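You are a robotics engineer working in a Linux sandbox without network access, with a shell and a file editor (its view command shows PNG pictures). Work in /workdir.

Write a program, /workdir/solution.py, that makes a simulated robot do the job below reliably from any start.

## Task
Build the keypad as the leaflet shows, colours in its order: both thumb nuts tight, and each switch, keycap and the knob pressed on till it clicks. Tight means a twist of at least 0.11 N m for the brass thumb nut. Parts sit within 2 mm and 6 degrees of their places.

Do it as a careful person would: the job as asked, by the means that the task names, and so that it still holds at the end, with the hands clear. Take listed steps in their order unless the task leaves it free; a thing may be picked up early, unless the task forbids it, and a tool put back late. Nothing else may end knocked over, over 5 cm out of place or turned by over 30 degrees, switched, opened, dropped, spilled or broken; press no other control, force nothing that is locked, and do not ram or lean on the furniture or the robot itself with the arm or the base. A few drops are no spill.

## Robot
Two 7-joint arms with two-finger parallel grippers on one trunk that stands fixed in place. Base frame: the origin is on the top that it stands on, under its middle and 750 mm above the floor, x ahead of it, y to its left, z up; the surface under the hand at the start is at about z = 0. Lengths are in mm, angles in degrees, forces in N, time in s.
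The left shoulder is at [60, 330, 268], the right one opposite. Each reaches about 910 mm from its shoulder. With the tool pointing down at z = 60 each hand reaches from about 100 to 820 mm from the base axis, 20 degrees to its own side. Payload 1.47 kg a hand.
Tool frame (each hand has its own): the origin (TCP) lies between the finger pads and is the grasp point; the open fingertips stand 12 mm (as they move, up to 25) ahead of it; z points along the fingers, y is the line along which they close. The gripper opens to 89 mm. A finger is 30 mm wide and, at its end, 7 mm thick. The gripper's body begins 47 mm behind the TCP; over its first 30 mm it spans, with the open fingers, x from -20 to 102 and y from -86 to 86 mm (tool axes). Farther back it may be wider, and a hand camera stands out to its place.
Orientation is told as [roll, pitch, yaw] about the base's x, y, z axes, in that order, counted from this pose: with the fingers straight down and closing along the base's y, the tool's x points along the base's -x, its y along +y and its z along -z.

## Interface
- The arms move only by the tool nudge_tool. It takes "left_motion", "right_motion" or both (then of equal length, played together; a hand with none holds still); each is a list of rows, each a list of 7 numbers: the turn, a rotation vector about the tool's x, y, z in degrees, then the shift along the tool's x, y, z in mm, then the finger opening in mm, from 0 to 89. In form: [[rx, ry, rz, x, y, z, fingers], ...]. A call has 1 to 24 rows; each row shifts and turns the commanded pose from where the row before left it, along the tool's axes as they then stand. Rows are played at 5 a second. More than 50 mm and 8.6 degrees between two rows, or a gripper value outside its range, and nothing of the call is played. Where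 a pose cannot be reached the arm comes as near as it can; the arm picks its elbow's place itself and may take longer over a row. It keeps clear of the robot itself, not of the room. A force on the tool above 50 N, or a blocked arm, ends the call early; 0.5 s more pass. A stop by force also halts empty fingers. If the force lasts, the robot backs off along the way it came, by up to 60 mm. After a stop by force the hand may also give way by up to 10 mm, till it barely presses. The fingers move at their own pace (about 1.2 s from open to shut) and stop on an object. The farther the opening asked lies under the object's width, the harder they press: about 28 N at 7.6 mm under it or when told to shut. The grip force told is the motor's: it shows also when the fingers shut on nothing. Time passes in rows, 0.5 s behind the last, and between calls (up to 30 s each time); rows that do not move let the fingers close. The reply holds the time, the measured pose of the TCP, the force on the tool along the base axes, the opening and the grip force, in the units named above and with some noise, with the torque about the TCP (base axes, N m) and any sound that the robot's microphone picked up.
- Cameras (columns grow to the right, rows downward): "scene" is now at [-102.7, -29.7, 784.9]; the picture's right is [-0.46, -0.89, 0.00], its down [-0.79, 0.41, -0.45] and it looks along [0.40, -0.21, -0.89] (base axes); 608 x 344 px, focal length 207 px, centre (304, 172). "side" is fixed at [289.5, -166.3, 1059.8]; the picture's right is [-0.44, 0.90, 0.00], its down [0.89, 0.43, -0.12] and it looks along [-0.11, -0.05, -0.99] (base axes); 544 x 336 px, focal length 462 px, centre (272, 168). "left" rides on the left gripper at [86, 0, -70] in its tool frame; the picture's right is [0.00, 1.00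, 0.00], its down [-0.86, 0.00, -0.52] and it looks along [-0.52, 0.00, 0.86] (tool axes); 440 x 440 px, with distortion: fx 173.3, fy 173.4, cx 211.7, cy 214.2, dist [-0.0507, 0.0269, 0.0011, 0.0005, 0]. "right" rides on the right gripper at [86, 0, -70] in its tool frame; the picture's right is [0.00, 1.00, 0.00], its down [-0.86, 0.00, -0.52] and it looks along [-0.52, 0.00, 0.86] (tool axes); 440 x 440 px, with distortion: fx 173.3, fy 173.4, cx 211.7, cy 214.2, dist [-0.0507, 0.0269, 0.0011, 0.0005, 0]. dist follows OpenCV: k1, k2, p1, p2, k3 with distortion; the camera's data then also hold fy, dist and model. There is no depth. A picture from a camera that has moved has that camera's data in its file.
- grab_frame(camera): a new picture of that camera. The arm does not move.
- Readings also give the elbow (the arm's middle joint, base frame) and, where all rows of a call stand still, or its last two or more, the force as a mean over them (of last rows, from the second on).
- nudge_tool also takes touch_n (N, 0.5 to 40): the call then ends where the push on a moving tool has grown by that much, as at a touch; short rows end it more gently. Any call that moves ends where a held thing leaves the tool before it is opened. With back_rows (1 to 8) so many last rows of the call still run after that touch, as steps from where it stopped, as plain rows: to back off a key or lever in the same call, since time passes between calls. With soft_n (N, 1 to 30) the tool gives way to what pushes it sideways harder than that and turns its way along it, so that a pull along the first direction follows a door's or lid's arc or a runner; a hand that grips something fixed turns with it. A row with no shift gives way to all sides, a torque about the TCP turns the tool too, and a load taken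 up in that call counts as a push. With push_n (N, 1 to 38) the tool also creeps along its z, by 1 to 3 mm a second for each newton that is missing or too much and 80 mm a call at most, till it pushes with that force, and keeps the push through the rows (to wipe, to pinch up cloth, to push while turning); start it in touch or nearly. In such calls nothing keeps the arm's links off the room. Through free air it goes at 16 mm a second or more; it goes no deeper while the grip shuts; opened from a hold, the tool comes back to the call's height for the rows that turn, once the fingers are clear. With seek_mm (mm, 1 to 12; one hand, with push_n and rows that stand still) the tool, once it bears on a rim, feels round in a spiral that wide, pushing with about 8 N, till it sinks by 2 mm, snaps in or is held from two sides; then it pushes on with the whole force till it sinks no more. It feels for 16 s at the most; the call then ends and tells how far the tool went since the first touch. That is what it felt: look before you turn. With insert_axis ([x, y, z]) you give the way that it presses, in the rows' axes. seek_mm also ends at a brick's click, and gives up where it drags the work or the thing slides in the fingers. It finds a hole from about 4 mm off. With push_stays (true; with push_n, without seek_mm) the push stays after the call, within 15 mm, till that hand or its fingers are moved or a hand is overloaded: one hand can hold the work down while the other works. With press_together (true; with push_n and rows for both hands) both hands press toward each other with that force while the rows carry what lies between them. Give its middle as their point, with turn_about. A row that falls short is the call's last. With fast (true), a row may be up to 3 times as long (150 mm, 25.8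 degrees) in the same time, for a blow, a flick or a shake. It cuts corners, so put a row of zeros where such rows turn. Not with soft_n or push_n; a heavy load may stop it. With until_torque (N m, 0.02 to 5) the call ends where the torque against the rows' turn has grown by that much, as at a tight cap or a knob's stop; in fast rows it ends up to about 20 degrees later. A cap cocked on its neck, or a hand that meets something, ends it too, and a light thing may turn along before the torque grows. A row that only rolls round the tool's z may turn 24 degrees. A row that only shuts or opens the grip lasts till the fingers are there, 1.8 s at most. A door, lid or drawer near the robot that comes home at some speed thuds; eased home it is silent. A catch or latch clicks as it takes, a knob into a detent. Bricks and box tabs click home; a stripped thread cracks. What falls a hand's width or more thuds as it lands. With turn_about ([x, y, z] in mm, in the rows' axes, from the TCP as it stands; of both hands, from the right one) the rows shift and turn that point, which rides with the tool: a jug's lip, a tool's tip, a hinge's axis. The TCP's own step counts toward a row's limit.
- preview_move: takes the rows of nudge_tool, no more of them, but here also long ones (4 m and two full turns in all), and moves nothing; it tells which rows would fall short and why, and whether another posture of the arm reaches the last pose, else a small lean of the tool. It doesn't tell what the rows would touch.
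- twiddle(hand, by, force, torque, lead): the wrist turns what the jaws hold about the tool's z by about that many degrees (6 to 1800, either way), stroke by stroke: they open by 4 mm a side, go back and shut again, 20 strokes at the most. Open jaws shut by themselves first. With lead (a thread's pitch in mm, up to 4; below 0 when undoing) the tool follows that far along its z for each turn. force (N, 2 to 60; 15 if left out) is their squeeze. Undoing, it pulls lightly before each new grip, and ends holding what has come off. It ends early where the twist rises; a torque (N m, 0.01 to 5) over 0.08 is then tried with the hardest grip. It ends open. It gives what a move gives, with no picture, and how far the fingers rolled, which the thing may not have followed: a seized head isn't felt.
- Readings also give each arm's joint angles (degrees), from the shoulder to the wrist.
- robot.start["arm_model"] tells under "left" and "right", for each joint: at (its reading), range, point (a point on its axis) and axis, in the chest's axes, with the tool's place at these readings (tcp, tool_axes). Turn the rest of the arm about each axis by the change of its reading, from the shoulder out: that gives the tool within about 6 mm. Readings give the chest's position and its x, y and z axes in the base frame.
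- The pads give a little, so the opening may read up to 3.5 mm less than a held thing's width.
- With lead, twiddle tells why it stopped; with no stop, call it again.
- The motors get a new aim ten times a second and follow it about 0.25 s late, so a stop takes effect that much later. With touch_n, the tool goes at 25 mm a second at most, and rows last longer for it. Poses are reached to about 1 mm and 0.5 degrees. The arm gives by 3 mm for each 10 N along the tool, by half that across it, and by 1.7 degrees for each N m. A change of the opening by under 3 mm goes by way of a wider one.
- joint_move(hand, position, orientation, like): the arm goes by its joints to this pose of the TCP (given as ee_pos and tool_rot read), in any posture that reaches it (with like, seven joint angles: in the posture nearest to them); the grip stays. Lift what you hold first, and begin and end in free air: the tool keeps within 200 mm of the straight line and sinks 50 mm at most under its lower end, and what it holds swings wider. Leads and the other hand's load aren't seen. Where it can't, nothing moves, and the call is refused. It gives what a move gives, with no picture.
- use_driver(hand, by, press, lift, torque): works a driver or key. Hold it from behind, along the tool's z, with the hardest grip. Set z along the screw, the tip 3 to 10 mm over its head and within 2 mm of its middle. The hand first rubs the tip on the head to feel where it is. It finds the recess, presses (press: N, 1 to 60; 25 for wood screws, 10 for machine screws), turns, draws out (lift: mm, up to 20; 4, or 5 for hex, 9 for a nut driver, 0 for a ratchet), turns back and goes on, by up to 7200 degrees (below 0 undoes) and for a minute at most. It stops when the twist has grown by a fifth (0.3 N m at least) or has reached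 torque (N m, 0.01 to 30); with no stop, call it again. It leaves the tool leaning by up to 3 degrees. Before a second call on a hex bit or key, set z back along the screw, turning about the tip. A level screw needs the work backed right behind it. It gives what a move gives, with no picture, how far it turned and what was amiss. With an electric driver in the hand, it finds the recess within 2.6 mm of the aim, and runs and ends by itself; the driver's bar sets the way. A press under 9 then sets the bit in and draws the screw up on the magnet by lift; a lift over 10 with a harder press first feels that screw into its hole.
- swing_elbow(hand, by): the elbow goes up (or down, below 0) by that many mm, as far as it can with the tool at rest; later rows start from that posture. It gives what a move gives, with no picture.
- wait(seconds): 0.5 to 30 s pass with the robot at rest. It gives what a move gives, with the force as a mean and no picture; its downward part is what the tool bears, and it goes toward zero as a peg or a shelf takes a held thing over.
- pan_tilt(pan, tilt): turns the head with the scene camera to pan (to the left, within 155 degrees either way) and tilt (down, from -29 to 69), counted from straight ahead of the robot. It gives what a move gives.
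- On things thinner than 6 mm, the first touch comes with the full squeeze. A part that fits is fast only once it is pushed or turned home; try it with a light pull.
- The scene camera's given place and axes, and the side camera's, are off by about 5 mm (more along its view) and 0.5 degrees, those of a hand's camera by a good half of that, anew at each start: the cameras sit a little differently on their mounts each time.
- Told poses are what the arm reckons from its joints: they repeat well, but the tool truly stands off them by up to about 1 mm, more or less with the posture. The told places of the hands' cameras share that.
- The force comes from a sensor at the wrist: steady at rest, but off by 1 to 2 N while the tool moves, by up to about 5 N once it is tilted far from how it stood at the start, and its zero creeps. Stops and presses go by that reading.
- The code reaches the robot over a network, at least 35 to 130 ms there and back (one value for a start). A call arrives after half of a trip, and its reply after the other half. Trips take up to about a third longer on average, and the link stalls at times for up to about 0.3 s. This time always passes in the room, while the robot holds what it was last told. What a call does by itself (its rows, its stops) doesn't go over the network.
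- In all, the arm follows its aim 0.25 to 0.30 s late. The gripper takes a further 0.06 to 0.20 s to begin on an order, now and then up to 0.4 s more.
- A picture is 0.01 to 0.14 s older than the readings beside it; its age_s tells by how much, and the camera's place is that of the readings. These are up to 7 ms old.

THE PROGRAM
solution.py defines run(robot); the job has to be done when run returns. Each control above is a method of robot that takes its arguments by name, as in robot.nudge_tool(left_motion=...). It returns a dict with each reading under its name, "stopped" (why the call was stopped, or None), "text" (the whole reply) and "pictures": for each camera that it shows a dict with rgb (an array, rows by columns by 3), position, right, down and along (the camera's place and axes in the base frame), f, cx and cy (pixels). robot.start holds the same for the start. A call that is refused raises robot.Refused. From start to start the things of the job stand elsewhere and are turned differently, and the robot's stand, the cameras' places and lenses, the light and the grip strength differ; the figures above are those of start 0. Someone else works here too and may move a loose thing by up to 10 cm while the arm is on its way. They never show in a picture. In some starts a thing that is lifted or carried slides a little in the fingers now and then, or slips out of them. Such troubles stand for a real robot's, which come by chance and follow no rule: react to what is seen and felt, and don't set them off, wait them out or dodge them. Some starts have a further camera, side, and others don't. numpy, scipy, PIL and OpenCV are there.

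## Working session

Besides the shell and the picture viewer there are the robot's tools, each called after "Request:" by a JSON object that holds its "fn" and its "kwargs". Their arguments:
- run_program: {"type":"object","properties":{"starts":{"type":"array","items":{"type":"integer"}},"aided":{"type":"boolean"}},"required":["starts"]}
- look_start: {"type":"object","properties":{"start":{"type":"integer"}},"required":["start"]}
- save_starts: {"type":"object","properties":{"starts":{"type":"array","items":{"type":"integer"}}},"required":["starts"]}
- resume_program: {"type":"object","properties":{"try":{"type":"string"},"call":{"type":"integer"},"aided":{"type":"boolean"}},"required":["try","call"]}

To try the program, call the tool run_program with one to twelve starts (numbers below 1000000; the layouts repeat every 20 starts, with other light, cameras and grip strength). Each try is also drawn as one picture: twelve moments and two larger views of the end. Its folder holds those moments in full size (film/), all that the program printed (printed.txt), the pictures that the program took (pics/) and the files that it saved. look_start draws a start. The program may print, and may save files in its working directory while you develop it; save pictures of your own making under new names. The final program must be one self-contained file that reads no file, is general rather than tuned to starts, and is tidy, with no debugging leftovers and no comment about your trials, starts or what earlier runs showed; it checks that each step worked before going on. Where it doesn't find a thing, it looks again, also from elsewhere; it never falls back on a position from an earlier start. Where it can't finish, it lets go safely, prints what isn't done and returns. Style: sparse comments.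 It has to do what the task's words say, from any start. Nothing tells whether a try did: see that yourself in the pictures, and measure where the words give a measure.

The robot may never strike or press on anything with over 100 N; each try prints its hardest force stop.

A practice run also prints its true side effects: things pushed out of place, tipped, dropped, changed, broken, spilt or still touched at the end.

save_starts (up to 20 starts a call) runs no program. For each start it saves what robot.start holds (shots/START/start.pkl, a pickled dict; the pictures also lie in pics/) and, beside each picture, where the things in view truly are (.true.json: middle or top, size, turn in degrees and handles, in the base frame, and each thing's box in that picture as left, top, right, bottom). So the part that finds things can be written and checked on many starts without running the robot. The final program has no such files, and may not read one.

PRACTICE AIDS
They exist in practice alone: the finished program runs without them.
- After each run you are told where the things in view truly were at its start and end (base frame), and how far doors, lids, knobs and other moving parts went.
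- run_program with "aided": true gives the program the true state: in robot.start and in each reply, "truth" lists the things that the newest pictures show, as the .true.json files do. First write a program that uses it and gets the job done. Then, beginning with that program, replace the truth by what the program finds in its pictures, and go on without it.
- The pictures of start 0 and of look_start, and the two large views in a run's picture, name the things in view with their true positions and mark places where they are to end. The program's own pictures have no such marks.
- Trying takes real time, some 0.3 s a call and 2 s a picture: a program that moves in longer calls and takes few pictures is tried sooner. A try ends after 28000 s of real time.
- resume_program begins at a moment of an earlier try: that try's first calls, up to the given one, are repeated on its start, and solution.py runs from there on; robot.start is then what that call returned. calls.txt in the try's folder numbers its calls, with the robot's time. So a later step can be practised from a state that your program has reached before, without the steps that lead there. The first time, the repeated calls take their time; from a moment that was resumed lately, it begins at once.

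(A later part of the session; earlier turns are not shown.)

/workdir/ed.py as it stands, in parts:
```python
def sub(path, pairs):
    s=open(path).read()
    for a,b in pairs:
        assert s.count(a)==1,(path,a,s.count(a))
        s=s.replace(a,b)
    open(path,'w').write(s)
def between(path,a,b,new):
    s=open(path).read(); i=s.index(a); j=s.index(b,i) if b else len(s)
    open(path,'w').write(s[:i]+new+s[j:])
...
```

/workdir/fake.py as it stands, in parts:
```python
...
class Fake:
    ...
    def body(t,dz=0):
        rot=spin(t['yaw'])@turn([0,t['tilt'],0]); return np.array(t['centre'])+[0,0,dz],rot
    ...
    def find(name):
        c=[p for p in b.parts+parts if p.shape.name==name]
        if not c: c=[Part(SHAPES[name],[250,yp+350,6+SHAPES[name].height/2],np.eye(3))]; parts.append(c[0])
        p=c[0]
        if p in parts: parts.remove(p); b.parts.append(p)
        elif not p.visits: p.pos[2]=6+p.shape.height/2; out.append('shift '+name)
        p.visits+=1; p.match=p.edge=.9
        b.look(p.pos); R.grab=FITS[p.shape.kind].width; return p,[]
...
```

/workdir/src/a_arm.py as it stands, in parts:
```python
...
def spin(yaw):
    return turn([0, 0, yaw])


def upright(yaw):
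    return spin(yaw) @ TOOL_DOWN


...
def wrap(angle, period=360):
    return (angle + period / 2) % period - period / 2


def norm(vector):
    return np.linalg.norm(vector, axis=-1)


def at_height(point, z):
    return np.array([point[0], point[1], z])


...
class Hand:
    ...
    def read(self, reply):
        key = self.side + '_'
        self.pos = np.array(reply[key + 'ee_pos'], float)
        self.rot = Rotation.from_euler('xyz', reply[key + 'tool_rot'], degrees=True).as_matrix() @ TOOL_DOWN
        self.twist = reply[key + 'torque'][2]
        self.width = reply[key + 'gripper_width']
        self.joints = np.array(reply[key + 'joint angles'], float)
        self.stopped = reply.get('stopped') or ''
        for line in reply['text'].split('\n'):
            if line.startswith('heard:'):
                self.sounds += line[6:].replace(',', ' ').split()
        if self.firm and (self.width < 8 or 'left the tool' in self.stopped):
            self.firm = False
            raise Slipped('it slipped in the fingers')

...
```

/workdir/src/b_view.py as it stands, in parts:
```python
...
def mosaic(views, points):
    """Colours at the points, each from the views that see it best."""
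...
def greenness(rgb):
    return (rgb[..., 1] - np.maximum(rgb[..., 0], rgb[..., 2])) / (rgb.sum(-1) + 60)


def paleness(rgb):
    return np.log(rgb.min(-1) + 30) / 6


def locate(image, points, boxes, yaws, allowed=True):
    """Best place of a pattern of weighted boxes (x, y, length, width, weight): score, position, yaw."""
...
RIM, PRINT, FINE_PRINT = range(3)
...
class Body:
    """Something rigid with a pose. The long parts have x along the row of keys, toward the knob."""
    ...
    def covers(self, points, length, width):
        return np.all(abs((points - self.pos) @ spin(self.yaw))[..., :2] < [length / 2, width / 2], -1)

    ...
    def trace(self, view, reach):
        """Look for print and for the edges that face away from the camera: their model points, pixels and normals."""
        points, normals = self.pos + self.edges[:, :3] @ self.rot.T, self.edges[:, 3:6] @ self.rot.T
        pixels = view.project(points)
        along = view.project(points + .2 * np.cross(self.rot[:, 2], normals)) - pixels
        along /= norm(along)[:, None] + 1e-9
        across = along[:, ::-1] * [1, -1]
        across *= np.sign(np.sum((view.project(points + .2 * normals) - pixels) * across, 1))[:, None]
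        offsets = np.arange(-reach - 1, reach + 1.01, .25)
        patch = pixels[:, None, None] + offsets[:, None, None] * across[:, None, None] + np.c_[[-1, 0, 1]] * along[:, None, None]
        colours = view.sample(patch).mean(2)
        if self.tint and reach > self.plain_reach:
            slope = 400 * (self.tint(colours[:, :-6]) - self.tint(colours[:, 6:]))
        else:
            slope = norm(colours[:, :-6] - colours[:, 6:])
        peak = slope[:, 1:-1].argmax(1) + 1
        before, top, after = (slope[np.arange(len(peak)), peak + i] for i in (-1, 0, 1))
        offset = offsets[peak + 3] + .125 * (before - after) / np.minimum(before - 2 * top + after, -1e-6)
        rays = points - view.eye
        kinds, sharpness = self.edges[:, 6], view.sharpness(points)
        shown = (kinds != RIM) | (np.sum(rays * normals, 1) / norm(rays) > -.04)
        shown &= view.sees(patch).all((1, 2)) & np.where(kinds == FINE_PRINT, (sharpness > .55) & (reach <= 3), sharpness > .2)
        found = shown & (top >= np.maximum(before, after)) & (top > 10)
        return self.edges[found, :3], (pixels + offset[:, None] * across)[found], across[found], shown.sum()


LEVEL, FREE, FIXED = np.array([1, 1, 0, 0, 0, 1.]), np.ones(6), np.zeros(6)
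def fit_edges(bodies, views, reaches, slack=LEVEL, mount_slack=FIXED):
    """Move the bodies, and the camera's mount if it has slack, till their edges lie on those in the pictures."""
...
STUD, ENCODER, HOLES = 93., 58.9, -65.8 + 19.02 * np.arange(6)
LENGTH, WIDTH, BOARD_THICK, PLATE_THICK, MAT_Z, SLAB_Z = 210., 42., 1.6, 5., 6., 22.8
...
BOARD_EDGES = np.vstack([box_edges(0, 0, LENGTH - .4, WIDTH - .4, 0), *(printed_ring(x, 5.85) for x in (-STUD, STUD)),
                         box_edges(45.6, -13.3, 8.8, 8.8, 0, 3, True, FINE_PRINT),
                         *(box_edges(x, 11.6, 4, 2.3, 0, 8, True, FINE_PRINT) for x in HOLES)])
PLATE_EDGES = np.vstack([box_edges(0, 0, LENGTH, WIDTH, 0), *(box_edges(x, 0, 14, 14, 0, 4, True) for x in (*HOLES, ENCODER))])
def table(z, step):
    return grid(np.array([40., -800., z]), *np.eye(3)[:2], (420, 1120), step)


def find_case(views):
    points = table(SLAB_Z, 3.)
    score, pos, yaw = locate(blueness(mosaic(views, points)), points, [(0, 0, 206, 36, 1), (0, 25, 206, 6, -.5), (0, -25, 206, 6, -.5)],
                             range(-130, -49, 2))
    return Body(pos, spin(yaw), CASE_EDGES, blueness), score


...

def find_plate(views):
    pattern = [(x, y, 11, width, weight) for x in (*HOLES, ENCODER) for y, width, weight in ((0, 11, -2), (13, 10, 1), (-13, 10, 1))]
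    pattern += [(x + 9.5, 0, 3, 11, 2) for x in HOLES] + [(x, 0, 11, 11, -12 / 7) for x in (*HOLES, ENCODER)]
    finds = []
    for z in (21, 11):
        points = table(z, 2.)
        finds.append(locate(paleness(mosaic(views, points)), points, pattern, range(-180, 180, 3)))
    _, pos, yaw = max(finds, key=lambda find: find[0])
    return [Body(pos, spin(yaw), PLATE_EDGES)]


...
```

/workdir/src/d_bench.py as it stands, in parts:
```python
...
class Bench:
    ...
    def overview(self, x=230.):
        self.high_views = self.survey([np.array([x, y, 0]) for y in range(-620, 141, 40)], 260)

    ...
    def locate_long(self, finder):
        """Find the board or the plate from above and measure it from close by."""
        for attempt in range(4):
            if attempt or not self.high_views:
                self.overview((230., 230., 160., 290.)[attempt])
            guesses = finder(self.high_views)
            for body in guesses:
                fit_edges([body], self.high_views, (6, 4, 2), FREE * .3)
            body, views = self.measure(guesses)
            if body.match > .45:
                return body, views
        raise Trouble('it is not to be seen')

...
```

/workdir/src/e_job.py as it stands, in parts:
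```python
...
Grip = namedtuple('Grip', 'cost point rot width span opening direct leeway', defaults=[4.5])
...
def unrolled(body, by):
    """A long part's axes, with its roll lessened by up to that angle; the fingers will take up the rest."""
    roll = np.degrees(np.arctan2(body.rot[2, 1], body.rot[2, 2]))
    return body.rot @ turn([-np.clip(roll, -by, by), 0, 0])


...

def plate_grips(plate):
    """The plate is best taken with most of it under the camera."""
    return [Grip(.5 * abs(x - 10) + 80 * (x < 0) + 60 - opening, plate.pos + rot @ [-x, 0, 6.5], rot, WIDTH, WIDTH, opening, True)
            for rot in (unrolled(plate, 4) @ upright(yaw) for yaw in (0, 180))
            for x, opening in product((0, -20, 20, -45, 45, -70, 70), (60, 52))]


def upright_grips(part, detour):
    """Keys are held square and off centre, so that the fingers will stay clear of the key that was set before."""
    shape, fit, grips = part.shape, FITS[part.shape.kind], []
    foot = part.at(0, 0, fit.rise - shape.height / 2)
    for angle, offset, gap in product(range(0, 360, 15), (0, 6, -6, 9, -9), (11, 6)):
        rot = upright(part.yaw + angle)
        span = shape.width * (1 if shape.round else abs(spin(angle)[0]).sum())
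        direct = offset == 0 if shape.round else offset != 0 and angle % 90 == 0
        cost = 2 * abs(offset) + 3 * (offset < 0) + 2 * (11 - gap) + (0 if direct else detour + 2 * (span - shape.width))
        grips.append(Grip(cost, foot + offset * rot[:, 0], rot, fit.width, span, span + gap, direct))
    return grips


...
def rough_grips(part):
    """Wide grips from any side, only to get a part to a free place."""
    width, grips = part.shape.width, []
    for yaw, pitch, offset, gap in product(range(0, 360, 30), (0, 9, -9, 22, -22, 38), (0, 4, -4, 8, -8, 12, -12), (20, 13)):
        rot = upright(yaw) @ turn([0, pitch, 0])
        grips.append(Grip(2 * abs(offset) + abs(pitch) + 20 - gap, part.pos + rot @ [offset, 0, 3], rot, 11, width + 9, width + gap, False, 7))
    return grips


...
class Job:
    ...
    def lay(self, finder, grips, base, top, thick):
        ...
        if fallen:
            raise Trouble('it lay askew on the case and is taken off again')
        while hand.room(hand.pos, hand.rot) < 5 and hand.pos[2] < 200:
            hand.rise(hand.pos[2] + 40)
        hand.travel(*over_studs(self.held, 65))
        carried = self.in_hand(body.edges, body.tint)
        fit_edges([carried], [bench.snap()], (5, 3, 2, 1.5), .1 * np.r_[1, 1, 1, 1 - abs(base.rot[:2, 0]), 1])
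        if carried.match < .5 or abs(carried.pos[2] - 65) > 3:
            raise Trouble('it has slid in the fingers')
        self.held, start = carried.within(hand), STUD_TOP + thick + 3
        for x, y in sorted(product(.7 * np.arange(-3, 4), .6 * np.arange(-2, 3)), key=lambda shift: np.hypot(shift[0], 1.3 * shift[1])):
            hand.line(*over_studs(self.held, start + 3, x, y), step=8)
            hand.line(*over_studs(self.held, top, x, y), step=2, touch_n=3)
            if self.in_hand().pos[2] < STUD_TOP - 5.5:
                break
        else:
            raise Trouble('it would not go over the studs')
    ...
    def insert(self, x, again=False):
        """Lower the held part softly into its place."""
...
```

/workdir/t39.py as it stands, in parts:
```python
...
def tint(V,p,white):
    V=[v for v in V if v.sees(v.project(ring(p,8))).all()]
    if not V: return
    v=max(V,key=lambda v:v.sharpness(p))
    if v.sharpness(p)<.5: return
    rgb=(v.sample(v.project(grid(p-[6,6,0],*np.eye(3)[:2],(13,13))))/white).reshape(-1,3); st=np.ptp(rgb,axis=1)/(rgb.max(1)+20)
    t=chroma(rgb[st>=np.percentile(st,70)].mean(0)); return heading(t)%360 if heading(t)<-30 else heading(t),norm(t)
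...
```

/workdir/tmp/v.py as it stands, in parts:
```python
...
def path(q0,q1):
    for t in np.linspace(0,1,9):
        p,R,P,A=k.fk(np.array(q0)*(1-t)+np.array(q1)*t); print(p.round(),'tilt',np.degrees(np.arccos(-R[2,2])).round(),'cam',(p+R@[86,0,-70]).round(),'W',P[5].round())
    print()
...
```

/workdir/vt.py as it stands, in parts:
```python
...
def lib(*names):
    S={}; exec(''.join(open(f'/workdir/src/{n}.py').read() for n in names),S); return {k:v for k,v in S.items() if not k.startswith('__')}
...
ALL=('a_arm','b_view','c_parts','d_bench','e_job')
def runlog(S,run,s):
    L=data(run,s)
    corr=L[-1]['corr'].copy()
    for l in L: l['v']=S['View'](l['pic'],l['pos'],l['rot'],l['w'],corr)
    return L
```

```bash
cd /workdir && cat vt.py ed.py lg.sh lg1.sh && ls runs | tail -14 && ./lg.sh 025 'TROUBLE.*slip|TEST DROP' 90 | head -60
```

```text
from tools import *
import time
def lib(*names):
    S={}; exec(''.join(open(f'/workdir/src/{n}.py').read() for n in names),S); return {k:v for k,v in S.items() if not k.startswith('__')}
SETS=(22,23,24,25,26,27,29,30,35,38)
def views(S,s,corr=None):
    L=data(19,s); corr=np.zeros(6) if corr is None else corr
    for l in L: l['v']=S['View'](l['pic'],l['pos'],l['rot'],l['w'],corr)
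    return L,corr
def tru(L,name):
    for l in L:
        for t in l['truth']:
            if t['name']==name: return t
def things(L):
    T=[]
    for l in L:
        for t in l['truth']:
            if t['size'][0]<50 and not any(u['name']==t['name'] and np.linalg.norm(np.subtract(u['centre'],t['centre']))<4 for u in T): T.append(t)
    return T
def short(n): return n.replace('key switch','switch').replace('thumb ','').replace('volume','black').rstrip('2')
def show(S,part,patches,k=3):
    ims=[]
    for p in patches:
        c,sl=p.draw(part.shape,part.pos,part.rot); m,col,_=p.compare(part.shape,part.pos,part.rot)
        r=np.abs(m.ravel()[:p.rgb.size].reshape(p.rgb.shape))*900
        ims.append(np.vstack([up(p.rgb,k),up(sl*255+c[...,2:]*255+(1-c.sum(-1,keepdims=True))*60,k),up(r,k)]))
    return ims

def setup(S,s):
    cal=pickle.load(open('/workdir/tmp/cal19.pkl','rb'))
    L,corr=views(S,s,cal[s]-[0,0,.35,0,0,0]); V=[l['v'] for l in L]; yp=tru(L,'switch plate')['centre'][1]
    white=np.median(S['mosaic'](V[:5],S['grid'](np.array([170,yp-200,6.]),*np.eye(3)[:2],(160,650),4)).reshape(-1,3),0); white/=white.mean()
    return L,V,yp,white,S['Body']([250.9,yp+125,6],S['spin'](-90))

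ALL=('a_arm','b_view','c_parts','d_bench','e_job')
def runlog(S,run,s):
    L=data(run,s)
    corr=L[-1]['corr'].copy()
    for l in L: l['v']=S['View'](l['pic'],l['pos'],l['rot'],l['w'],corr)
    return L
def sub(path, pairs):
    s=open(path).read()
    for a,b in pairs:
        assert s.count(a)==1,(path,a,s.count(a))
        s=s.replace(a,b)
    open(path,'w').write(s)
def between(path,a,b,new):
    s=open(path).read(); i=s.index(a); j=s.index(b,i) if b else len(s)
    open(path,'w').write(s[:i]+new+s[j:])
A,B,C,D,E=('/workdir/src/%s.py'%n for n in ('a_arm','b_view','c_parts','d_bench','e_job'))
#!/bin/bash
# lg.sh RUN PATTERN [WIDTH]
for d in $(ls -d runs/$(printf %03d $1)_* | sort -V); do echo "--- $d"; grep -E "$2" $d/log.txt | sed 's/  */ /g;s/\[ /[/g;s/ \]/]/g' | cut -c1-${3:-170}; done
#!/bin/bash
# lg1.sh RUN START FROM TO [EXCLUDE] [WIDTH]
awk -v a=$3 -v b=$4 '$1>=a && $1<=b' runs/$(printf %03d $1)_start$2/log.txt | grep -vE "${5:-^$}" | sed 's/  */ /g;s/\[ /[/g;s/ \]/]/g;s/^ //' | cut -c1-${6:-170}
024_start56
024_start58
025_start40
025_start41
025_start43
025_start44
025_start45
025_start47
025_start48
025_start49
025_start50
025_start51
025_start54
025_start55
--- runs/021_start4
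--- runs/021_start5
--- runs/021_start9
--- runs/021_start11
--- runs/021_start15
--- runs/021_start16
--- runs/021_start18
--- runs/021_start19
```

```bash
cd /workdir && ./lg.sh 025 'measure' 150 | awk 'length>0' | head -70
```

```text
--- runs/021_start4
 42 #32 measure 0.49 [191.19 -36.49 12.74] -93.78 4.07 0.84 ([191.0, -36.0, 22.0], 86.0, 4)
 87 #70 measure 0.31 [191.32 -34.87 12.11] -94.1 4.08 0.89 ([191.0, -35.0, 21.0], 86.0, 4)
 119 #98 measure 0.29 [292.83 -285.16 25.22] -89.81 1.8 0.78 ([293.0, -286.0, 34.0], -90.0, 0)
 137 #106 measure 0.59 [197.58 -409.07 22.22] -90.0 0.33 0.9 ([199.0, -410.0, 19.0], -90.0, 0)
 193 #151 measure 0.59 [198.56 -408.76 22.07] -89.99 0.7 0.69 ([199.0, -410.0, 19.0], -90.0, 0)
 199 #156 * nudge_tool {} [200.1, -410.4, 47.0] [0.3, -0.1, 10.5] stopped in row 1 (right hand): the held thing left the tool; the commanded pose is n
 223 #176 measure 0.62 [232.24 -408.68 17.04] -90.0 15.9 0.9 ([232.0, -410.0, 14.0], -90.0, 15)
 255 #201 measure 0.62 [231.71 -408.75 16.97] -90.34 17.53 0.79 ([231.0, -410.0, 14.0], -90.0, 15)
 286 #226 measure 0.57 [231.5 -408.63 16.81] -90.27 16.59 0.8 ([231.0, -410.0, 14.0], -90.0, 15)
 317 #250 measure 0.53 [231.18 -408.56 17.2] -90.5 16.74 0.91 ([231.0, -410.0, 14.0], -91.0, 15)
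--- runs/021_start5
 42 #31 measure 0.45 [185.75 -148.92 16.74] -76.35 1.69 0.87 ([186.0, -149.0, 26.0], 104.0, 0)
 72 #52 measure 0.3 [292.92 -285.16 24.9] -89.76 0.14 0.79 ([293.0, -285.0, 34.0], -90.0, 0)
 92 #60 measure 0.49 [198.92 -409.67 20.73] -89.92 0.8 0.98 ([199.0, -410.0, 19.0], -90.0, 0)
 116 #80 measure 0.66 [293.26 -285.49 30.65] -89.94 0.17 0.95 ([293.0, -286.0, 28.0], -90.0, 0)
--- runs/021_start9
 43 #32 measure 0.36 [184.39 -141.59 17.62] -110.99 16.66 0.9 ([182.0, -142.0, 26.0], -111.0, 16)
 85 #55 measure 0.61 [293.35 -284.97 24.37] -89.83 0.92 0.89 ([293.0, -285.0, 34.0], -90.0, 0)
 96 #61 measure 0.61 [199.07 -410.03 21.02] -90.01 0.53 0.9 ([199.0, -410.0, 19.0], -90.0, 0)
 128 #84 measure 0.75 [292.81 -284.71 30.52] -90.03 0.12 0.89 ([292.0, -285.0, 28.0], -90.0, 0)
--- runs/021_start11
 44 #32 measure 0.43 [159. -170.08 6.53] -92.05 11.28 0.9 ([158.0, -170.0, 15.0], -92.0, 11)
 50 #38 measure 0.26 [158.8 -169.6 6.53] -92.1 11.85 0.92 ([158.0, -170.0, 15.0], -92.0, 11)
 55 #44 measure 0.33 [158.83 -169.65 6.62] -92.12 11.3 0.89 ([158.0, -170.0, 15.0], -92.0, 11)
 93 #64 measure 0.66 [159.8 -170.34 6.83] -92.08 9.55 0.86 ([158.0, -170.0, 15.0], -92.0, 11)
 122 #87 measure 0.63 [292.33 -284.15 25.26] -89.84 1.11 0.84 ([293.0, -285.0, 34.0], -90.0, 0)
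 133 #93 measure 0.52 [198.43 -409.43 20.38] -89.86 0.77 0.84 ([199.0, -410.0, 19.0], -90.0, 0)
 157 #113 measure 0.61 [292.63 -284.81 30.75] -90.13 0.17 0.91 ([293.0, -285.0, 28.0], -90.0, 0)
--- runs/021_start15
 47 #36 measure 0.46 [274.7 116.83 18.83] -176.93 16.14 0.3 ([317.0, 122.0, 23.0], -175.0, 4)
 64 #51 measure 0.39 [268.93 121.23 -14.75] 177.6 12.0 0.24 ([317.0, 122.0, 23.0], -175.0, 4)
 85 #68 measure 0.41 [274.11 116.86 19.95] -174.84 20.42 0.4 ([317.0, 122.0, 23.0], -175.0, 4)
 100 #83 measure 0.41 [261.94 123.26 2.85] 177.36 12.09 0.24 ([317.0, 122.0, 23.0], -175.0, 4)
 106 #89 measure 0.39 [269.62 120.25 -13.28] 176.98 13.27 0.2 ([317.0, 122.0, 23.0], -175.0, 4)
 121 #104 measure 0.38 [267.38 114.74 -23.22] 174.63 22.83 0.24 ([317.0, 122.0, 23.0], -175.0, 4)
 142 #121 measure 0.37 [266.83 116.63 15.36] -174.77 14.38 0.45 ([317.0, 122.0, 23.0], -175.0, 4)
 157 #136 measure 0.36 [268.85 117.28 10.71] -175.12 3.72 0.5 ([317.0, 122.0, 23.0], -175.0, 4)
 163 #142 measure 0.34 [269.18 117.28 11.19] -175.07 3.48 0.52 ([317.0, 122.0, 23.0], -175.0, 4)
 179 #157 measure 0.36 [269.4 114.18 -21.39] 174.46 28.16 0.24 ([317.0, 122.0, 23.0], -175.0, 4)
 201 #174 measure 0.33 [318.07 121.35 14.25] -175.16 3.41 0.83 ([317.0, 122.0, 23.0], -175.0, 4)
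 207 #180 measure 0.35 [318.22 121.48 14.4] -175.15 3.98 0.78 ([317.0, 122.0, 23.0], -175.0, 4)
 213 #186 measure 0.35 [317.92 121.45 13.96] -175.12 3.84 0.79 ([317.0, 122.0, 23.0], -175.0, 4)
 219 #192 measure 0.32 [317.87 121.74 14.77] -175.06 4.23 0.81 ([317.0, 122.0, 23.0], -175.0, 4)
--- runs/021_start16
--- runs/021_start18
 44 #31 measure 0.44 [182.19 -106.34 15.96] -176.86 25.33 0.93 ([182.0, -103.0, 24.0], 3.0, 23)
 89 #68 measure 0.34 [181.14 -99.31 14.39] 179.76 19.73 0.87 ([181.0, -97.0, 22.0], 0.0, 18)
 110 #87 measure 0.29 [293.22 -285.56 25.3] -90.02 0.37 0.95 ([293.0, -285.0, 34.0], -90.0, 0)
 131 #95 measure 0.56 [198.73 -410.03 20.48] -90.11 0.3 0.98 ([199.0, -410.0, 19.0], -90.0, 0)
 157 #115 measure 0.57 [292.96 -285.75 30.18] -90.18 0.45 0.92 ([293.0, -286.0, 28.0], -90.0, 0)
--- runs/021_start19
 42 #31 measure 0.43 [175.95 -72.22 7.92] -175.59 1.47 0.79 ([176.0, -73.0, 16.0], 5.0, 0)
 62 #50 measure 0.27 [293.67 -285.29 24.91] -90.02 0.66 0.85 ([292.0, -286.0, 34.0], -90.0, 0)
 82 #58 measure 0.58 [199.23 -409.92 21.14] -90.13 0.23 0.91 ([199.0, -410.0, 19.0], -90.0, 0)
 106 #79 measure 0.58 [293.52 -285.3 30.9] -90.15 0.31 0.92 ([293.0, -285.0, 28.0], -90.0, 0)
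```

```bash
cd /workdir && ./lg.sh 25 'TROUBLE.*(slip|slid)' 80 | tr '\n' ';' | sed 's/TROUBLE//g;s/it slipped in the fingers/SLIP/g;s/it has slid in the fingers/slid/g;s/--- runs\/025_start/\n/g;s/#[0-9]* //g'; echo; grep -c "TEST DROP" runs/025*/log.txt | tr '\n' ' '; grep -h "measure" runs/025_start47/log.txt | sed 's/  */ /g' | cut -c1-130 | tail -22
```

```text
40; 526  the yellow switch: SLIP;
41; 638  the yellow switch: SLIP; 992  the blue keycap: SLIP;
43; 590  the yellow switch: SLIP; 957  the blue keycap: SLIP;
44; 581  the green switch: SLIP;
45; 814  the yellow switch: SLIP;1105  the blue keycap: SLIP;
47; 148  the plate: SLIP;
48; 720  the yellow switch: SLIP; 992  the blue keycap: SLIP;
49; 130  the circuit board: SLIP;1284  the blue switch: SLIP;
50; 520  the yellow switch: SLIP; 808  the blue keycap: SLIP;
51; 77  the circuit board: SLIP;
54;
55; 68  the circuit board: SLIP;
runs/025_start40/log.txt:0 runs/025_start41/log.txt:2 runs/025_start43/log.txt:2 runs/025_start44/log.txt:0 runs/025_start45/log.txt:2 runs/025_start47/log.txt:0 runs/025_start48/log.txt:2 runs/025_start49/log.txt:0 runs/025_start50/log.txt:2 runs/025_start51/log.txt:0 runs/025_start54/log.txt:0 runs/025_start55/log.txt:0  47 #31 measure 0.32 [ 198.48 -159.98 18.11] -90.12 0.95 [0.55 0.98] ([199.0, -160.0, 26.0], -90.0, 0)
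 105 #66 measure 0.38 [ 293.09 -285.03 24.8 ] -89.6 0.47 [0.5] ([293.0, -286.0, 34.0], -90.0, 0)
 115 #73 measure 0.39 [ 199.04 -409.29 21.37] -90.06 0.12 [0.92] ([199.0, -410.0, 19.0], -90.0, 0)
 168 #112 measure 0.32 [ 301.41 -281.96 27.21] -86.65 20.95 [0.21] ([296.0, -299.0, 42.0], -92.0, 7)
 192 #128 measure 0.38 [ 301.18 -282.02 26.99] -87.11 25.25 [0.26] ([296.0, -299.0, 42.0], -92.0, 7)
 219 #144 measure 0.31 [ 308.06 -280.45 22.57] -80.89 16.7 [0.17] ([296.0, -299.0, 42.0], -92.0, 7)
 243 #161 measure 0.35 [ 296.59 -280.93 42.06] 88.25 6.77 [0.7] ([296.0, -299.0, 42.0], -92.0, 7)
 279 #186 measure 0.41 [ 355.16 -504.01 -8.51] -89.82 28.47 [0.36] ([312.0, -288.0, 32.0], -103.0, 35)
 302 #201 measure 0.36 [ 352.87 -507.8 1.09] -90.37 29.35 [0.43] ([312.0, -288.0, 32.0], -103.0, 35)
 330 #218 measure 0.37 [ 336.69 -485.11 35.39] 89.89 0.79 [0.32] ([312.0, -288.0, 32.0], -103.0, 35)
 352 #234 measure 0.33 [ 312.91 -287.77 33.54] -102.82 34.07 [0.73] ([312.0, -288.0, 32.0], -103.0, 35)
 366 #243 measure 0.37 [ 312.91 -287.31 34.31] -102.82 34.63 [0.82] ([312.0, -288.0, 32.0], -103.0, 35)
 380 #252 measure 0.41 [ 312.78 -287.31 33.63] -102.73 34.44 [0.69] ([312.0, -288.0, 32.0], -103.0, 35)
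 394 #261 measure 0.39 [ 312.85 -287.34 34.02] -102.71 34.55 [0.9] ([312.0, -288.0, 32.0], -103.0, 35)
 408 #270 measure 0.38 [ 312.91 -287.24 34.1 ] -102.64 34.47 [0.77] ([312.0, -288.0, 32.0], -103.0, 35)
 422 #279 measure 0.44 [ 312.8 -287.4 33.77] -102.89 34.39 [0.87] ([312.0, -288.0, 32.0], -103.0, 35)
```

```bash
cd /workdir && cat > t41.py <<'EOF'
from vt import *
S=lib(*ALL); globals().update(S)
L=runlog(S,25,47)
groups=[]
for l in L:
    t='measure' if 'measure' in l['tag'] else l['tag']
    if l['clock']<150: continue
    if groups and groups[-1][0]==t: groups[-1][1].append(l)
    else: groups.append((t,[l]))
for t,g in groups[:18]:
    tr=[x for l in g for x in l['truth'] if x['name']=='switch plate']
    print(t,len(g),round(g[0]['clock']),(tr[-1]['centre'],tr[-1]['yaw'],tr[-1]['tilt']) if tr else None)
    if t=='attempt' and len(g)>3:
        V=[l['v'] for l in g]
        for k in (1,.7):
          pattern = [(x, y*k, 11, width*k, weight) for x in (*HOLES, ENCODER) for y, width, weight in ((0, 11, -2), (13, 10, 1), (-13, 10, 1))]
          pattern += [(x + 9.5, 0, 3, 11*k, 2) for x in HOLES] + [(x, 0, 11, 11*k, -12 / 7) for x in (*HOLES, ENCODER)]
          out=[]
          for z in (11,21,32,43):
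            points=table(z,2.); t0=time.time()
            s,p,y=locate(paleness(mosaic(V,points)),points,pattern,range(-180,180,3),points[...,0]<340)
            out.append('%.2f %s %d'%(s,p.astype(int),y))
          print('    ',k,' | '.join(out),round(time.time()-t0,1))
EOF
python3 t41.py
```

```text
/attempt 4 152 ([296.0, -299.0, 42.0], -92.0, 7)
measure 3 165 ([296.0, -299.0, 42.0], -92.0, 7)
/attempt 4 173 ([296.0, -299.0, 42.0], -92.0, 7)
measure 3 186 ([296.0, -299.0, 42.0], -92.0, 7)
/attempt 5 194 ([296.0, -299.0, 42.0], -92.0, 7)
measure 3 215 ([296.0, -299.0, 42.0], -92.0, 7)
/attempt 4 223 ([296.0, -299.0, 42.0], -92.0, 7)
measure 3 235 ([296.0, -299.0, 42.0], -92.0, 7)
/attempt/sight 3 246 ([312.0, -288.0, 32.0], -103.0, 35)
/attempt/take 1 254 ([312.0, -288.0, 32.0], -103.0, 35)
/attempt 4 259 ([312.0, -288.0, 32.0], -103.0, 35)
measure 3 274 ([312.0, -288.0, 32.0], -103.0, 35)
/attempt 4 283 ([312.0, -288.0, 32.0], -103.0, 35)
measure 3 298 ([312.0, -288.0, 32.0], -103.0, 35)
/attempt 5 305 ([312.0, -288.0, 32.0], -103.0, 35)
measure 3 326 ([312.0, -288.0, 32.0], -103.0, 35)
/attempt 4 334 ([312.0, -288.0, 32.0], -103.0, 35)
measure 18 345 ([312.0, -288.0, 32.0], -103.0, 35)
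```

```bash
cd /workdir && sed -i "s/t=='attempt'/t=='\/attempt'/" t41.py && python3 t41.py | grep -v measure
```

```text
/attempt 4 152 ([296.0, -299.0, 42.0], -92.0, 7)
     1 3.00 [ 304 -286   11] -90 | 2.65 [ 302 -248   21] 90 | 2.97 [ 300 -300   32] -90 | 4.20 [ 296 -298   43] -90 1.3
     0.7 2.84 [ 304 -286   11] -90 | 2.60 [ 302 -248   21] 90 | 2.91 [ 300 -300   32] -90 | 4.26 [ 296 -298   43] -90 1.4
/attempt 4 173 ([296.0, -299.0, 42.0], -92.0, 7)
     1 2.96 [ 304 -286   11] -90 | 2.73 [ 302 -286   21] 90 | 3.20 [ 298 -300   32] -90 | 4.59 [ 296 -298   43] -90 1.3
     0.7 2.77 [ 304 -286   11] -90 | 2.62 [ 302 -246   21] 90 | 3.18 [ 298 -300   32] -90 | 4.67 [ 296 -298   43] -90 1.3
/attempt 5 194 ([296.0, -299.0, 42.0], -92.0, 7)
     1 2.87 [ 312 -282   11] -87 | 2.95 [ 306 -282   21] -87 | 3.46 [ 302 -300   32] -87 | 4.12 [ 296 -300   43] -87 1.4
     0.7 2.86 [ 312 -282   11] -87 | 3.01 [ 306 -264   21] 90 | 3.61 [ 300 -264   32] 93 | 4.36 [ 296 -300   43] -87 1.5
/attempt 4 223 ([296.0, -299.0, 42.0], -92.0, 7)
     1 3.26 [ 298 -284   11] -90 | 3.37 [ 298 -286   21] 90 | 4.10 [ 296 -300   32] -93 | 5.34 [ 296 -298   43] -90 1.4
     0.7 2.92 [ 298 -284   11] -90 | 3.15 [ 296 -322   21] -90 | 3.95 [ 296 -300   32] -90 | 5.28 [ 296 -298   43] -90 1.3
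/attempt/sight 3 246 ([312.0, -288.0, 32.0], -103.0, 35)
/attempt/take 1 254 ([312.0, -288.0, 32.0], -103.0, 35)
/attempt 4 259 ([312.0, -288.0, 32.0], -103.0, 35)
     1 1.81 [ 338 -506   11] -90 | 1.85 [ 336 -468   21] 90 | 1.81 [ 332 -500   32] 90 | 1.80 [ 288 -626   43] 0 1.3
     0.7 1.93 [ 338 -506   11] -90 | 2.08 [ 336 -504   21] -90 | 2.07 [ 332 -500   32] 90 | 2.04 [ 328 -500   43] 90 1.3
/attempt 4 283 ([312.0, -288.0, 32.0], -103.0, 35)
     1 1.76 [ 338 -470   11] 90 | 1.82 [ 336 -498   21] 90 | 1.81 [110 196  32] 66 | 1.81 [ 308 -626   43] 0 1.3
     0.7 1.85 [ 338 -506   11] -90 | 2.04 [ 336 -496   21] 90 | 2.04 [ 332 -500   32] 90 | 2.03 [ 328 -500   43] 90 1.2
/attempt 5 305 ([312.0, -288.0, 32.0], -103.0, 35)
     1 1.98 [ 338 -470   11] 90 | 1.94 [ 332 -478   21] 90 | 1.90 [ 326 -476   32] 90 | 1.85 [ 320 -476   43] 90 1.2
     0.7 2.15 [ 338 -470   11] 90 | 2.15 [ 332 -478   21] 90 | 2.15 [ 326 -476   32] 90 | 2.14 [ 320 -476   43] 90 1.4
/attempt 4 334 ([312.0, -288.0, 32.0], -103.0, 35)
     1 2.26 [ 326 -236   11] 75 | 2.41 [ 312 -288   21] -102 | 2.92 [ 312 -288   32] -102 | 2.86 [ 310 -286   43] -102 1.4
     0.7 2.71 [ 326 -236   11] 78 | 2.97 [ 316 -272   21] 78 | 3.78 [ 312 -288   32] -102 | 3.72 [ 310 -286   43] -102 1.3
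```

```bash
cd /workdir && cat > /tmp/e1.py <<'EOF'
import sys; sys.path.insert(0,'/workdir')
from ed import *
between(B,'def find_plate(views):',None,'''def find_plate(views, limit):
    pattern = [(x, y, 11, 9, weight) for x in (*HOLES, ENCODER) for y, weight in ((0, -2), (11.5, 1), (-11.5, 1))]
    pattern += [(x + 9.5, 0, 3, 9, 2) for x in HOLES] + [(x, 0, 11, 9, -12 / 7) for x in (*HOLES, ENCODER)]
    finds = [locate(paleness(mosaic(views, points)), points, pattern, range(-180, 180, 3), points[..., 0] < limit)
             for points in (table(z, 2.) for z in (11, 21, 32, 43))]
    _, pos, yaw = max(finds, key=lambda find: find[0])
    return [Body(pos, spin(yaw), PLATE_EDGES)]


def find_board(views, limit):
    """The board both ways round, each placed by the end that would be the encoder's, since the other may be hidden."""
    pattern, guesses = [(0, 0, LENGTH, WIDTH, 1), (0, 0, 240, 72, -.5), (100, 0, 10, WIDTH, .15), (110, 0, 10, WIDTH, -.15)], []
    for points in (table(z, 3.) for z in (12, 36)):
        green = np.clip(greenness(mosaic(views, points)), 0, .08)
        _, pos, yaw = locate(green, points, pattern, range(0, 360, 3), points[..., 0] < limit)
        _, other, back = locate(green, points, pattern, range(yaw + 177, yaw + 184, 3), points[..., 0] < limit)
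        guesses += [Body(pos, spin(yaw), BOARD_EDGES, greenness), Body(other, spin(back), BOARD_EDGES, greenness)]
    return guesses
''')
sub(D,[('''            if attempt or not self.high_views:
                self.overview((230., 230., 160., 290.)[attempt])
            guesses = finder(self.high_views)
''','''            if attempt or not self.high_views:
                self.overview((230., 290., 160., 250.)[attempt])
            guesses = finder(self.high_views, self.hand.wall[0] + 10)
'''),
('''            if body.match > .45:
                return body, views
''','''            if body.match > .45 and body.pos[2] > max(0, 2 * (body.pos[0] - self.hand.wall[0]) + 15) * (body.pos[1] < self.hand.wall[1]):
                return body, views
''')])
between(E,'def plate_grips(plate):','def upright_grips','''def plate_grips(plate):
    """The plate is best taken with most of it under the camera."""
    return [Grip(.5 * abs(x - 10) + 80 * (x < 0) + 60 - opening + 8 * by, plate.pos + rot @ [-x, 0, 6.5 + .3 * (by - 4)], rot,
                 WIDTH * np.cos(np.radians(by)), WIDTH, opening, True)
            for by in (4, 16, 28) for rot in (unrolled(plate, by) @ upright(yaw) for yaw in (0, 180)) if by < plate.tilt + 5
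            for x, opening in product((0, -20, 20, -45, 45, -70, 70), (60, 52))]


''')
sub(E,[("(0, 4, -4, 8, -8, 12, -12), (20, 13))","(0, 4, -4, 8, -8, 12, -12, 15, -15), (20, 13))")])
EOF
python3 /tmp/e1.py && cat t40.py | head -30; cat fake.py | head -50
```

```text
import os; os.environ['OMP_NUM_THREADS']=os.environ['OPENBLAS_NUM_THREADS']='1'
from fake import *
def row(a):
    yp,x,z=a; R=Fake(0); job=R.job=Job(R); b=job.bench
    b.case=Body([292.5,yp+125,22.8],spin(-90)); b.mat=Body([250.9,yp+125,6],spin(-90)); job.hand.wall=b.mat.at(-130,94,0); b.keypad=Body([292.5,yp+125,30.6],spin(-90))
    for h in HOLES: b.tops[h]=45
    s=''
    for y in range(yp-240,yp+500,40):
        p=Part(SHAPES['red keycap'],[x,y,max(z,b.height_at(np.array([x,y,0.]))+6)],np.eye(3))
        try: (g,_),f=job.plan(p,rough_grips(p),None); d=(p.pos-(_.tool_for(p.pos,p.rot)[0]+tip_ahead(11)*g.rot[:,2]))[2]; s+=str(int(np.clip(round(d+5),0,9)))
        except Trouble: s+='X'
    return yp,x,s
with mp.Pool(2) as P:
    for r in P.map(row,[(-410,x,z) for x,z in ((346,12),(342,12),(336,12),(328,12),(320,12),(266,12),(256,12),(150,8),(135,8),(120,8))]+[(-310,342,12),(-510,342,12)],1): print(*r)
import os; os.environ['OMP_NUM_THREADS']=os.environ['OPENBLAS_NUM_THREADS']='1'
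from vt import *
import sys, multiprocessing as mp, traceback
S=lib(*ALL); globals().update(S); NS=S['Job'].plan.__globals__
class Ref(Exception): pass
class Fake:
    Refused=Ref
    def __init__(s,i):
        s.start=dict(start(i),text=''); st=s.start; s.h={}
        for side in ('left','right'):
            h=Hand(s,side); s.h[side]=dict(pos=h.pos,rot=h.rot,q=h.joints,w=89.,ch=h.chain)
        s.job=None; s.n=0; s.grab=13.5; s.warn=[]; s.rolled=0; s.tq=0
    def reply(s,text='',stopped=None):
        s.n+=1; r={'text':text,'stopped':stopped}
        for k,h in s.h.items():
            r.update({k+'_ee_pos':h['pos'],k+'_tool_rot':Rotation.from_matrix(h['rot']@TOOL_DOWN).as_euler('xyz',degrees=True),k+'_wrist_force':[0,0,0],k+'_torque':[0,0,s.tq],k+'_gripper_width':h['w'],k+'_joint angles':h['q']})
        return r
    def nudge_tool(s,left_motion=None,right_motion=None,**o):
        h=s.h['left' if left_motion else 'right']; rows=left_motion or right_motion; assert 1<=len(rows)<=24; text=''; stop=None
        for r in rows:
            assert 0<=r[6]<=89 and norm(r[3:6])<=50 and (norm(r[:3])<=8.6 or abs(r[2])<=24 and r[0]==r[1]==0),r
            h['pos']=h['pos']+h['rot']@r[3:6]; h['rot']=h['rot']@turn(r[:3]); h['w']=max(r[6],s.grab)
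            if right_motion and any(r[:6]):
                q=h['ch'].solve(h['pos'],h['rot'],h['q'])
                if q is None: s.warn.append(('stall',h['pos'].round().tolist(),h['q'].round().tolist()))
                else: h['q']=q
        if 'until_torque' in o:
            s.rolled+=1
            if s.rolled%6==0: stop='torque'
        j=s.job; s.tq=s.tq+.05 if abs(rows[0][2]-8)<.3 and len(rows)==1 else 0
        if o.get('push_n',0)>1:
            if j.held is not None:
                h['pos']=h['pos']+UP*(FITS[j.source.shape.kind].home-j.foot_height())
                if j.source.shape.kind!='keycap': text='heard: snap'
            elif o['push_n']>10: text='heard: snap'
        return s.reply(text,stop)
    def joint_move(s,hand,position,orientation,like):
        h=s.h[hand]; h['pos']=np.array(position); h['rot']=Rotation.from_euler('xyz',orientation,degrees=True).as_matrix()@TOOL_DOWN; h['q']=np.array(like); return s.reply()
    def twiddle(s,**k): return s.reply('rose to the torque')
def one(i):
    R=Fake(i); job=R.job=Job(R); b=job.bench; T=truth(i); out=[]
    yp=[t for t in T if t['name']=='switch plate'][0]['centre'][1]
    def body(t,dz=0):
        rot=spin(t['yaw'])@turn([0,t['tilt'],0]); return np.array(t['centre'])+[0,0,dz],rot
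    parts=[]
    for t in T:
        n=short(t['name'])
        if n in SHAPES and not any(p.shape.name==n and norm(p.pos-t['centre'])<5 for p in parts): parts.append(Part(SHAPES[n],*body(t)))
    if not any(p.shape.kind=='knob' for p in parts): parts.append(Part(SHAPES['black knob'],[326,yp+125-320,14],np.eye(3)))
    def explore():
```

```bash
cd /workdir && cat > /tmp/e2.py <<'EOF'
import sys; sys.path.insert(0,'/workdir')
from ed import *
sub(D,[("self.hand.wall[0] + 10)","self.hand.wall[0])"),
("body.pos[2] > max(0, 2 * (body.pos[0] - self.hand.wall[0]) + 15) * (body.pos[1] < self.hand.wall[1])","body.pos[0] < self.hand.wall[0]")])
EOF
python3 /tmp/e2.py && cat > t42.py <<'EOF'
import os; os.environ['OMP_NUM_THREADS']=os.environ['OPENBLAS_NUM_THREADS']='1'
from vt import *
import glob, multiprocessing as mp
S=lib(*ALL); globals().update(S)
def one(a):
    run,s=a; L=runlog(S,run,s); out=[]
    first=next(i for i,l in enumerate(L) if 'leaflet' in l['tag'])
    high=[l['v'] for l in L[:first] if l['pos'][2]>200]; i=first; fresh=[]
    case=find_case(high)[0]; seen=0
    while i<len(L) and seen<(12 if s==47 else 4):
        l=L[i]
        if l['pos'][2]>200: fresh.append(l['v'])
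        if 'measure' not in l['tag']: i+=1; continue
        g=[x for x in L[i:i+3] if 'measure' in x['tag']]; i+=len(g); seen+=1
        if fresh: high,fresh=fresh,[]
        for name,finder in (('circuit board',find_board),('switch plate',find_plate)):
            tr=[x for l in g for x in l['truth'] if x['name']==name]
            if not tr or norm((g[0]['v'].eye-tr[0]['centre'])[:2])>95: continue
            G=finder(high,345.)
            for b in G: fit_edges([b],high,(6,4,2),FREE*.3)
            if norm((G[0].pos-tr[0]['centre'])[:2])>60: continue
            for b in G:
                if case.covers(b.pos,60,30): b.plain_reach=0
                fit_edges([b],[x['v'] for x in g],(12,8,5,3,2,1.5),FREE)
            b=max(G,key=lambda b:b.match); e=(b.pos-tr[0]['centre']).round(1)
            out.append('%s%d %s e%.1f y%.0f %s'%(name[0],g[0]['clock'],np.round([x.match for x in G],2),norm(e[:2]),wrap(b.yaw-tr[0]['yaw'],180),'t%d/%d'%(b.tilt,tr[0]['tilt'])))
    return s,out
with mp.Pool(2) as P:
    for s,o in P.imap(one,[(25,s) for s in (40,41,43,44,45,47,48,49,50,51,54,55)]+[(24,s) for s in (56,58,46,42)]): print(s,' | '.join(o))
EOF
timeout 560 python3 t42.py
```

```text
40 c38 [0.8  0.55 0.53 0.8 ] e0.9 y-0 t0/0 | s112 [0.96] e0.4 y0 t0/0
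41 c40 [0.9  0.53 0.53 0.9 ] e0.1 y-0 t2/0 | s101 [0.97] e0.1 y0 t0/0 | s160 [0.92] e0.5 y0 t0/0
43 c41 [0.57 0.9  0.58 0.9 ] e0.4 y0 t0/0 | s77 [0.93] e0.4 y0 t0/0
44 c39 [0.93 0.57 0.93 0.57] e1.4 y0 t4/4 | s89 [0.82] e0.4 y0 t0/0
45 c39 [0.72 0.42 0.72 0.43] e0.7 y-0 t0/0 | s88 [0.9] e0.6 y0 t0/0
47 c40 [0.55 0.98 0.56 0.98] e0.5 y-0 t0/0 | s111 [0.92] e0.7 y-0 t0/0 | c164 [0.11 0.16 0.11 0.16] e194.3 y9 t10/0 | s164 [0.97] e0.8 y0 t7/7 | c186 [0.12 0.15 0.15 0.09] e7.7 y-4 t14/0 | s186 [0.84] e0.4 y0 t7/7 | c215 [0.12 0.11 0.12 0.11] e4.6 y-2 t9/0 | s215 [0.93] e0.8 y0 t7/7 | c235 [0.09 0.21 0.14 0.26] e205.4 y-6 t18/0 | s235 [0.77] e0.6 y0 t6/7 | c345 [0.3  0.34 0.26 0.2 ] e2.0 y-1 t9/0 | s345 [0.74] e0.9 y0 t34/35 | c358 [0.28 0.32 0.25 0.14] e1.0 y-0 t6/0 | s358 [0.82] e1.1 y0 t34/35
48 c38 [0.93 0.5  0.94 0.5 ] e0.3 y0 t0/0 | s94 [0.94] e0.5 y0 t0/0
49 c38 [0.52 0.94 0.52 0.94] e2.2 y-0 t16/16 | c85 [0.23 0.11 0.16 0.12] e28.1 y-16 t10/10 | c107 [0.96 0.56 0.96 0.56] e1.1 y-0 t9/10 | c183 [0.51 0.96 0.96 0.51] e1.3 y-0 t13/13
50 c38 [0.53 0.74 0.51 0.75] e1.0 y-0 t9/6 | s79 [0.92] e0.1 y0 t0/0
51 c40 [0.51 0.92 0.52 0.92] e1.6 y-0 t11/11
54 c39 [0.48 0.91 0.9  0.47] e0.4 y-0 t1/0 | s109 [0.87] e0.3 y-0 t0/0 | s171 [0.88] e0.4 y0 t1/0
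55 c46 [0.74 0.2  0.73 0.21] e2.4 y-0 t4/4 | c89 [0.83 0.52 0.83 0.33] e1.2 y0 t5/5 | s137 [0.94] e0.2 y-0 t0/0
56 c39 [0.85 0.56 0.57 0.57] e2.7 y0 t13/12 | s98 [0.93] e0.7 y-0 t0/0
58 c39 [0.83 0.54 0.82 0.24] e3.5 y0 t24/23 | c116 [0.4  0.55 0.4  0.55] e1.3 y0 t4/5 | c153 [0.45 0.51 0.44 0.48] e0.1 y0 t0/0
46 c42 [0.58 0.86 0.57 0.86] e0.6 y-0 t0/0 | s140 [0.92] e0.8 y-0 t0/0
42 c43 [0.97 0.58 0.35 0.23] e0.4 y-0 t0/0 | s79 [0.9] e0.2 y0 t0/0
```

```bash
cd /workdir && grep -n "wall\[0\]" src/d_bench.py | cut -c1-140; grep -h "measure\|TROUBLE\|release" runs/024_start58/log.txt | sed 's/  */ /g' | cut -c1-140 | head -12; cat > t43.py <<'EOF'
from vt import *
S=lib(*ALL); globals().update(S)
L=runlog(S,24,58)
first=next(i for i,l in enumerate(L) if 'leaflet' in l['tag'])
high=[l['v'] for l in L[:first] if l['pos'][2]>200]; case=find_case(high)[0]
for t in (116,153):
    g=[l for l in L if 'measure' in l['tag'] and t-1<=l['clock']<t+12][:3]
    tr=[x for l in g for x in l['truth'] if x['name']=='circuit board'][0]
    for yaw in (-90,90):
        b=Body(at_height(tr['centre'],25),spin(yaw),BOARD_EDGES,greenness); b.plain_reach=0
        fit_edges([b],[x['v'] for x in g],(12,8,5,3,2,1.5),FREE); print(t,len(g),tr['centre'],tr['yaw'],tr['tilt'],b.pos.round(1),round(b.yaw),round(b.tilt),round(b.match,2))
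EOF
python3 t43.py
```

```text
112:            guesses = finder(self.high_views, self.hand.wall[0])
116:            if body.match > .45 and body.pos[0] < self.hand.wall[0]:
186:        known &= ~self.case.covers(points, 226, 66) & (points[..., 0] < self.hand.wall[0] + 2)
190:        bulk = bulk_map(image, known, floor_at(self.mat, points) > 0, abs(points[:, 0, 0] - self.hand.wall[0] + 7) < 11)
 48 #30 measure 0.76 [ 181.79 -106.55 16.08] 3.08 24.32 [0.83 0.54] ([182.0, -103.0, 24.0], 3.0, 23)
 91 #52 release [ 293.1 -343.3 57.8] [ 0.3 0.1 -0.3] [ 293.76 -284.84 31.37] 0.41
 102 #61 measure 0.55 [ 293.82 -285.09 33.72] -90.76 5.05 [0.42] ([294.0, -286.0, 43.0], -91.0, 5)
 102 #61 TROUBLE the circuit board: it does not lie flat on the case
 124 #77 measure 0.86 [ 293.86 -284.67 33.19] -90.78 4.58 [0.4 0.55] ([294.0, -286.0, 43.0], -91.0, 5)
 148 #95 release [ 293.1 -343.6 50.9] [0.2 0. 0.7] [ 293. -284.96 26.04] 0.23
 160 #104 measure 0.65 [ 293.11 -285.05 25.24] -89.57 0.54 [0.49] ([293.0, -285.0, 34.0], -90.0, 0)
 180 #114 measure 0.73 [ 198.86 -409.78 21.38] -90.0 0.52 [0.95] ([199.0, -410.0, 19.0], -90.0, 0)
 228 #149 release [ 292.9 -285. 48.6] [0. 0.2 0.9] [ 292.82 -284.82 31.5 ] 0.21
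 242 #159 measure 0.69 [ 292.96 -284.62 30.28] -89.98 0.25 [0.77] ([293.0, -285.0, 28.0], -90.0, 0)
 620 #352 release [ 292.5 -227.5 58.1] [0.3 0.1 0.4] [ 292.42 -218.87 33.3 ] 0.0
 645 #371 release [ 292.7 -243.3 57.7] [ 0.8 -0.1 -0.1] [ 292.52 -237.36 32.32] 0.36
116 3 [294.0, -286.0, 43.0] -91.0 5 [ 293.9 -284.7   33.2] -91 5 0.55
116 3 [294.0, -286.0, 43.0] -91.0 5 [ 294.  -285.    33.2] 89 5 0.4
153 3 [293.0, -285.0, 34.0] -90.0 0 [ 293.1 -285.1   25.3] -90 0 0.49
153 3 [293.0, -285.0, 34.0] -90.0 0 [ 293.1 -285.6   24.9] 90 0 0.44
```

```bash
cd /workdir && cat > t43.py <<'EOF'
import os; os.environ['OMP_NUM_THREADS']=os.environ['OPENBLAS_NUM_THREADS']='1'
from vt import *
import glob, multiprocessing as mp
src=''.join(open(f'/workdir/src/{n}.py').read() for n in ALL)
alt=src.replace('''        if self.tint and reach > self.plain_reach:
            slope = 400 * (self.tint(colours[:, :-6]) - self.tint(colours[:, 6:]))
        else:
            slope = norm(colours[:, :-6] - colours[:, 6:])
''','''        slope, kinds = norm(colours[:, :-6] - colours[:, 6:]), self.edges[:, 6]
        if self.tint:
            tinted = reach > np.where(kinds == RIM, self.plain_reach, 2)
            slope[tinted] = 400 * (self.tint(colours[tinted, :-6]) - self.tint(colours[tinted, 6:]))
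''') 
assert alt!=src
def one(a):
  out=[]
  for code in (src,alt):
    S={}; exec(code,S); L=runlog(S,*a); L=[l for l in L if 'measure' in l['tag']]
    for i in range(0,len(L),3):
        g=L[i:i+3]; tr=[x for l in g for x in l['truth'] if x['name']=='circuit board']; pl=[x for l in g for x in l['truth'] if x['name']=='switch plate' and x['centre'][0]>280]
        if tr and abs(tr[0]['centre'][0]-293)<4 and not pl and S['norm']((g[0]['v'].eye-tr[0]['centre'])[:2])<95:
            o=[]
            for yaw in (-90,90):
                b=S['Body'](S['at_height'](tr[0]['centre'],25),S['spin'](yaw),S['BOARD_EDGES'],S['greenness']); b.plain_reach=0
                S['fit_edges']([b],[x['v'] for x in g],(12,8,5,3,2,1.5),S['FREE']); o.append('%.2f'%b.match)
                if yaw<0: o.append(str((b.pos-tr[0]['centre']+[0,0,8.6]).round(1)))
            out.append(' '.join(o)); break
  return a,out
with mp.Pool(2) as P:
    for s,o in P.imap(one,[(25,s) for s in (40,41,43,44,45,47,48,49,50,54,55)]+[(24,s) for s in (56,58,46,42)]): print(s,' | '.join(o))
EOF
timeout 560 python3 t43.py
```

```text
(25, 40) 0.62 [0.1 0.4 0.6] 0.40 | 0.82 [-0.2  0.2  0.3] 0.46
(25, 41) 0.56 [0.3 0.4 0.6] 0.43 | 0.78 [0.  0.7 0.2] 0.42
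(25, 43) 0.64 [-0.2  0.5  0.1] 0.42 | 0.88 [-0.1  0.4  0.5] 0.46
(25, 44) 0.63 [-0.   0.4  0.2] 0.42 | 0.90 [0.2 0.4 0.6] 0.48
(25, 45) 0.55 [0.3 0.3 0.1] 0.40 | 0.83 [0.3 0.2 0.3] 0.44
(25, 47) 0.50 [ 0.1  1.  -0.6] 0.36 | 0.74 [-0.1  0.9  0.2] 0.43
(25, 48) 0.67 [-0.2 -0.4 -0.1] 0.38 | 0.83 [-0.3 -0.4  0.5] 0.40
(25, 49) 0.54 [ 0.2 -0.5  0.5] 0.42 | 0.83 [ 0.3 -0.5  0.7] 0.45
(25, 50) 0.66 [0.3 0.3 0.7] 0.40 | 0.84 [0.2 0.3 0.7] 0.42
(25, 54) 0.46 [ 1.  -0.1 -0.3] 0.41 | 0.75 [0.7 0.1 0. ] 0.42
(25, 55) 0.64 [0.6 0.  0.7] 0.42 | 0.88 [0.6 0.1 1. ] 0.40
(24, 56) 0.64 [0.7 0.7 0.5] 0.38 | 0.82 [0.9 0.7 0.8] 0.42
(24, 58) 0.41 [-0.2  0.9 -0.6] 0.41 | 0.77 [-0.3  1.  -0.4] 0.42
(24, 46) 0.53 [ 0.3  1.2 -0.6] 0.37 | 0.68 [ 0.4  1.4 -0.6] 0.40
(24, 42) 0.78 [0.4 0.2 0.3] 0.33 | 0.78 [0.3 0.2 0.4] 0.39
```

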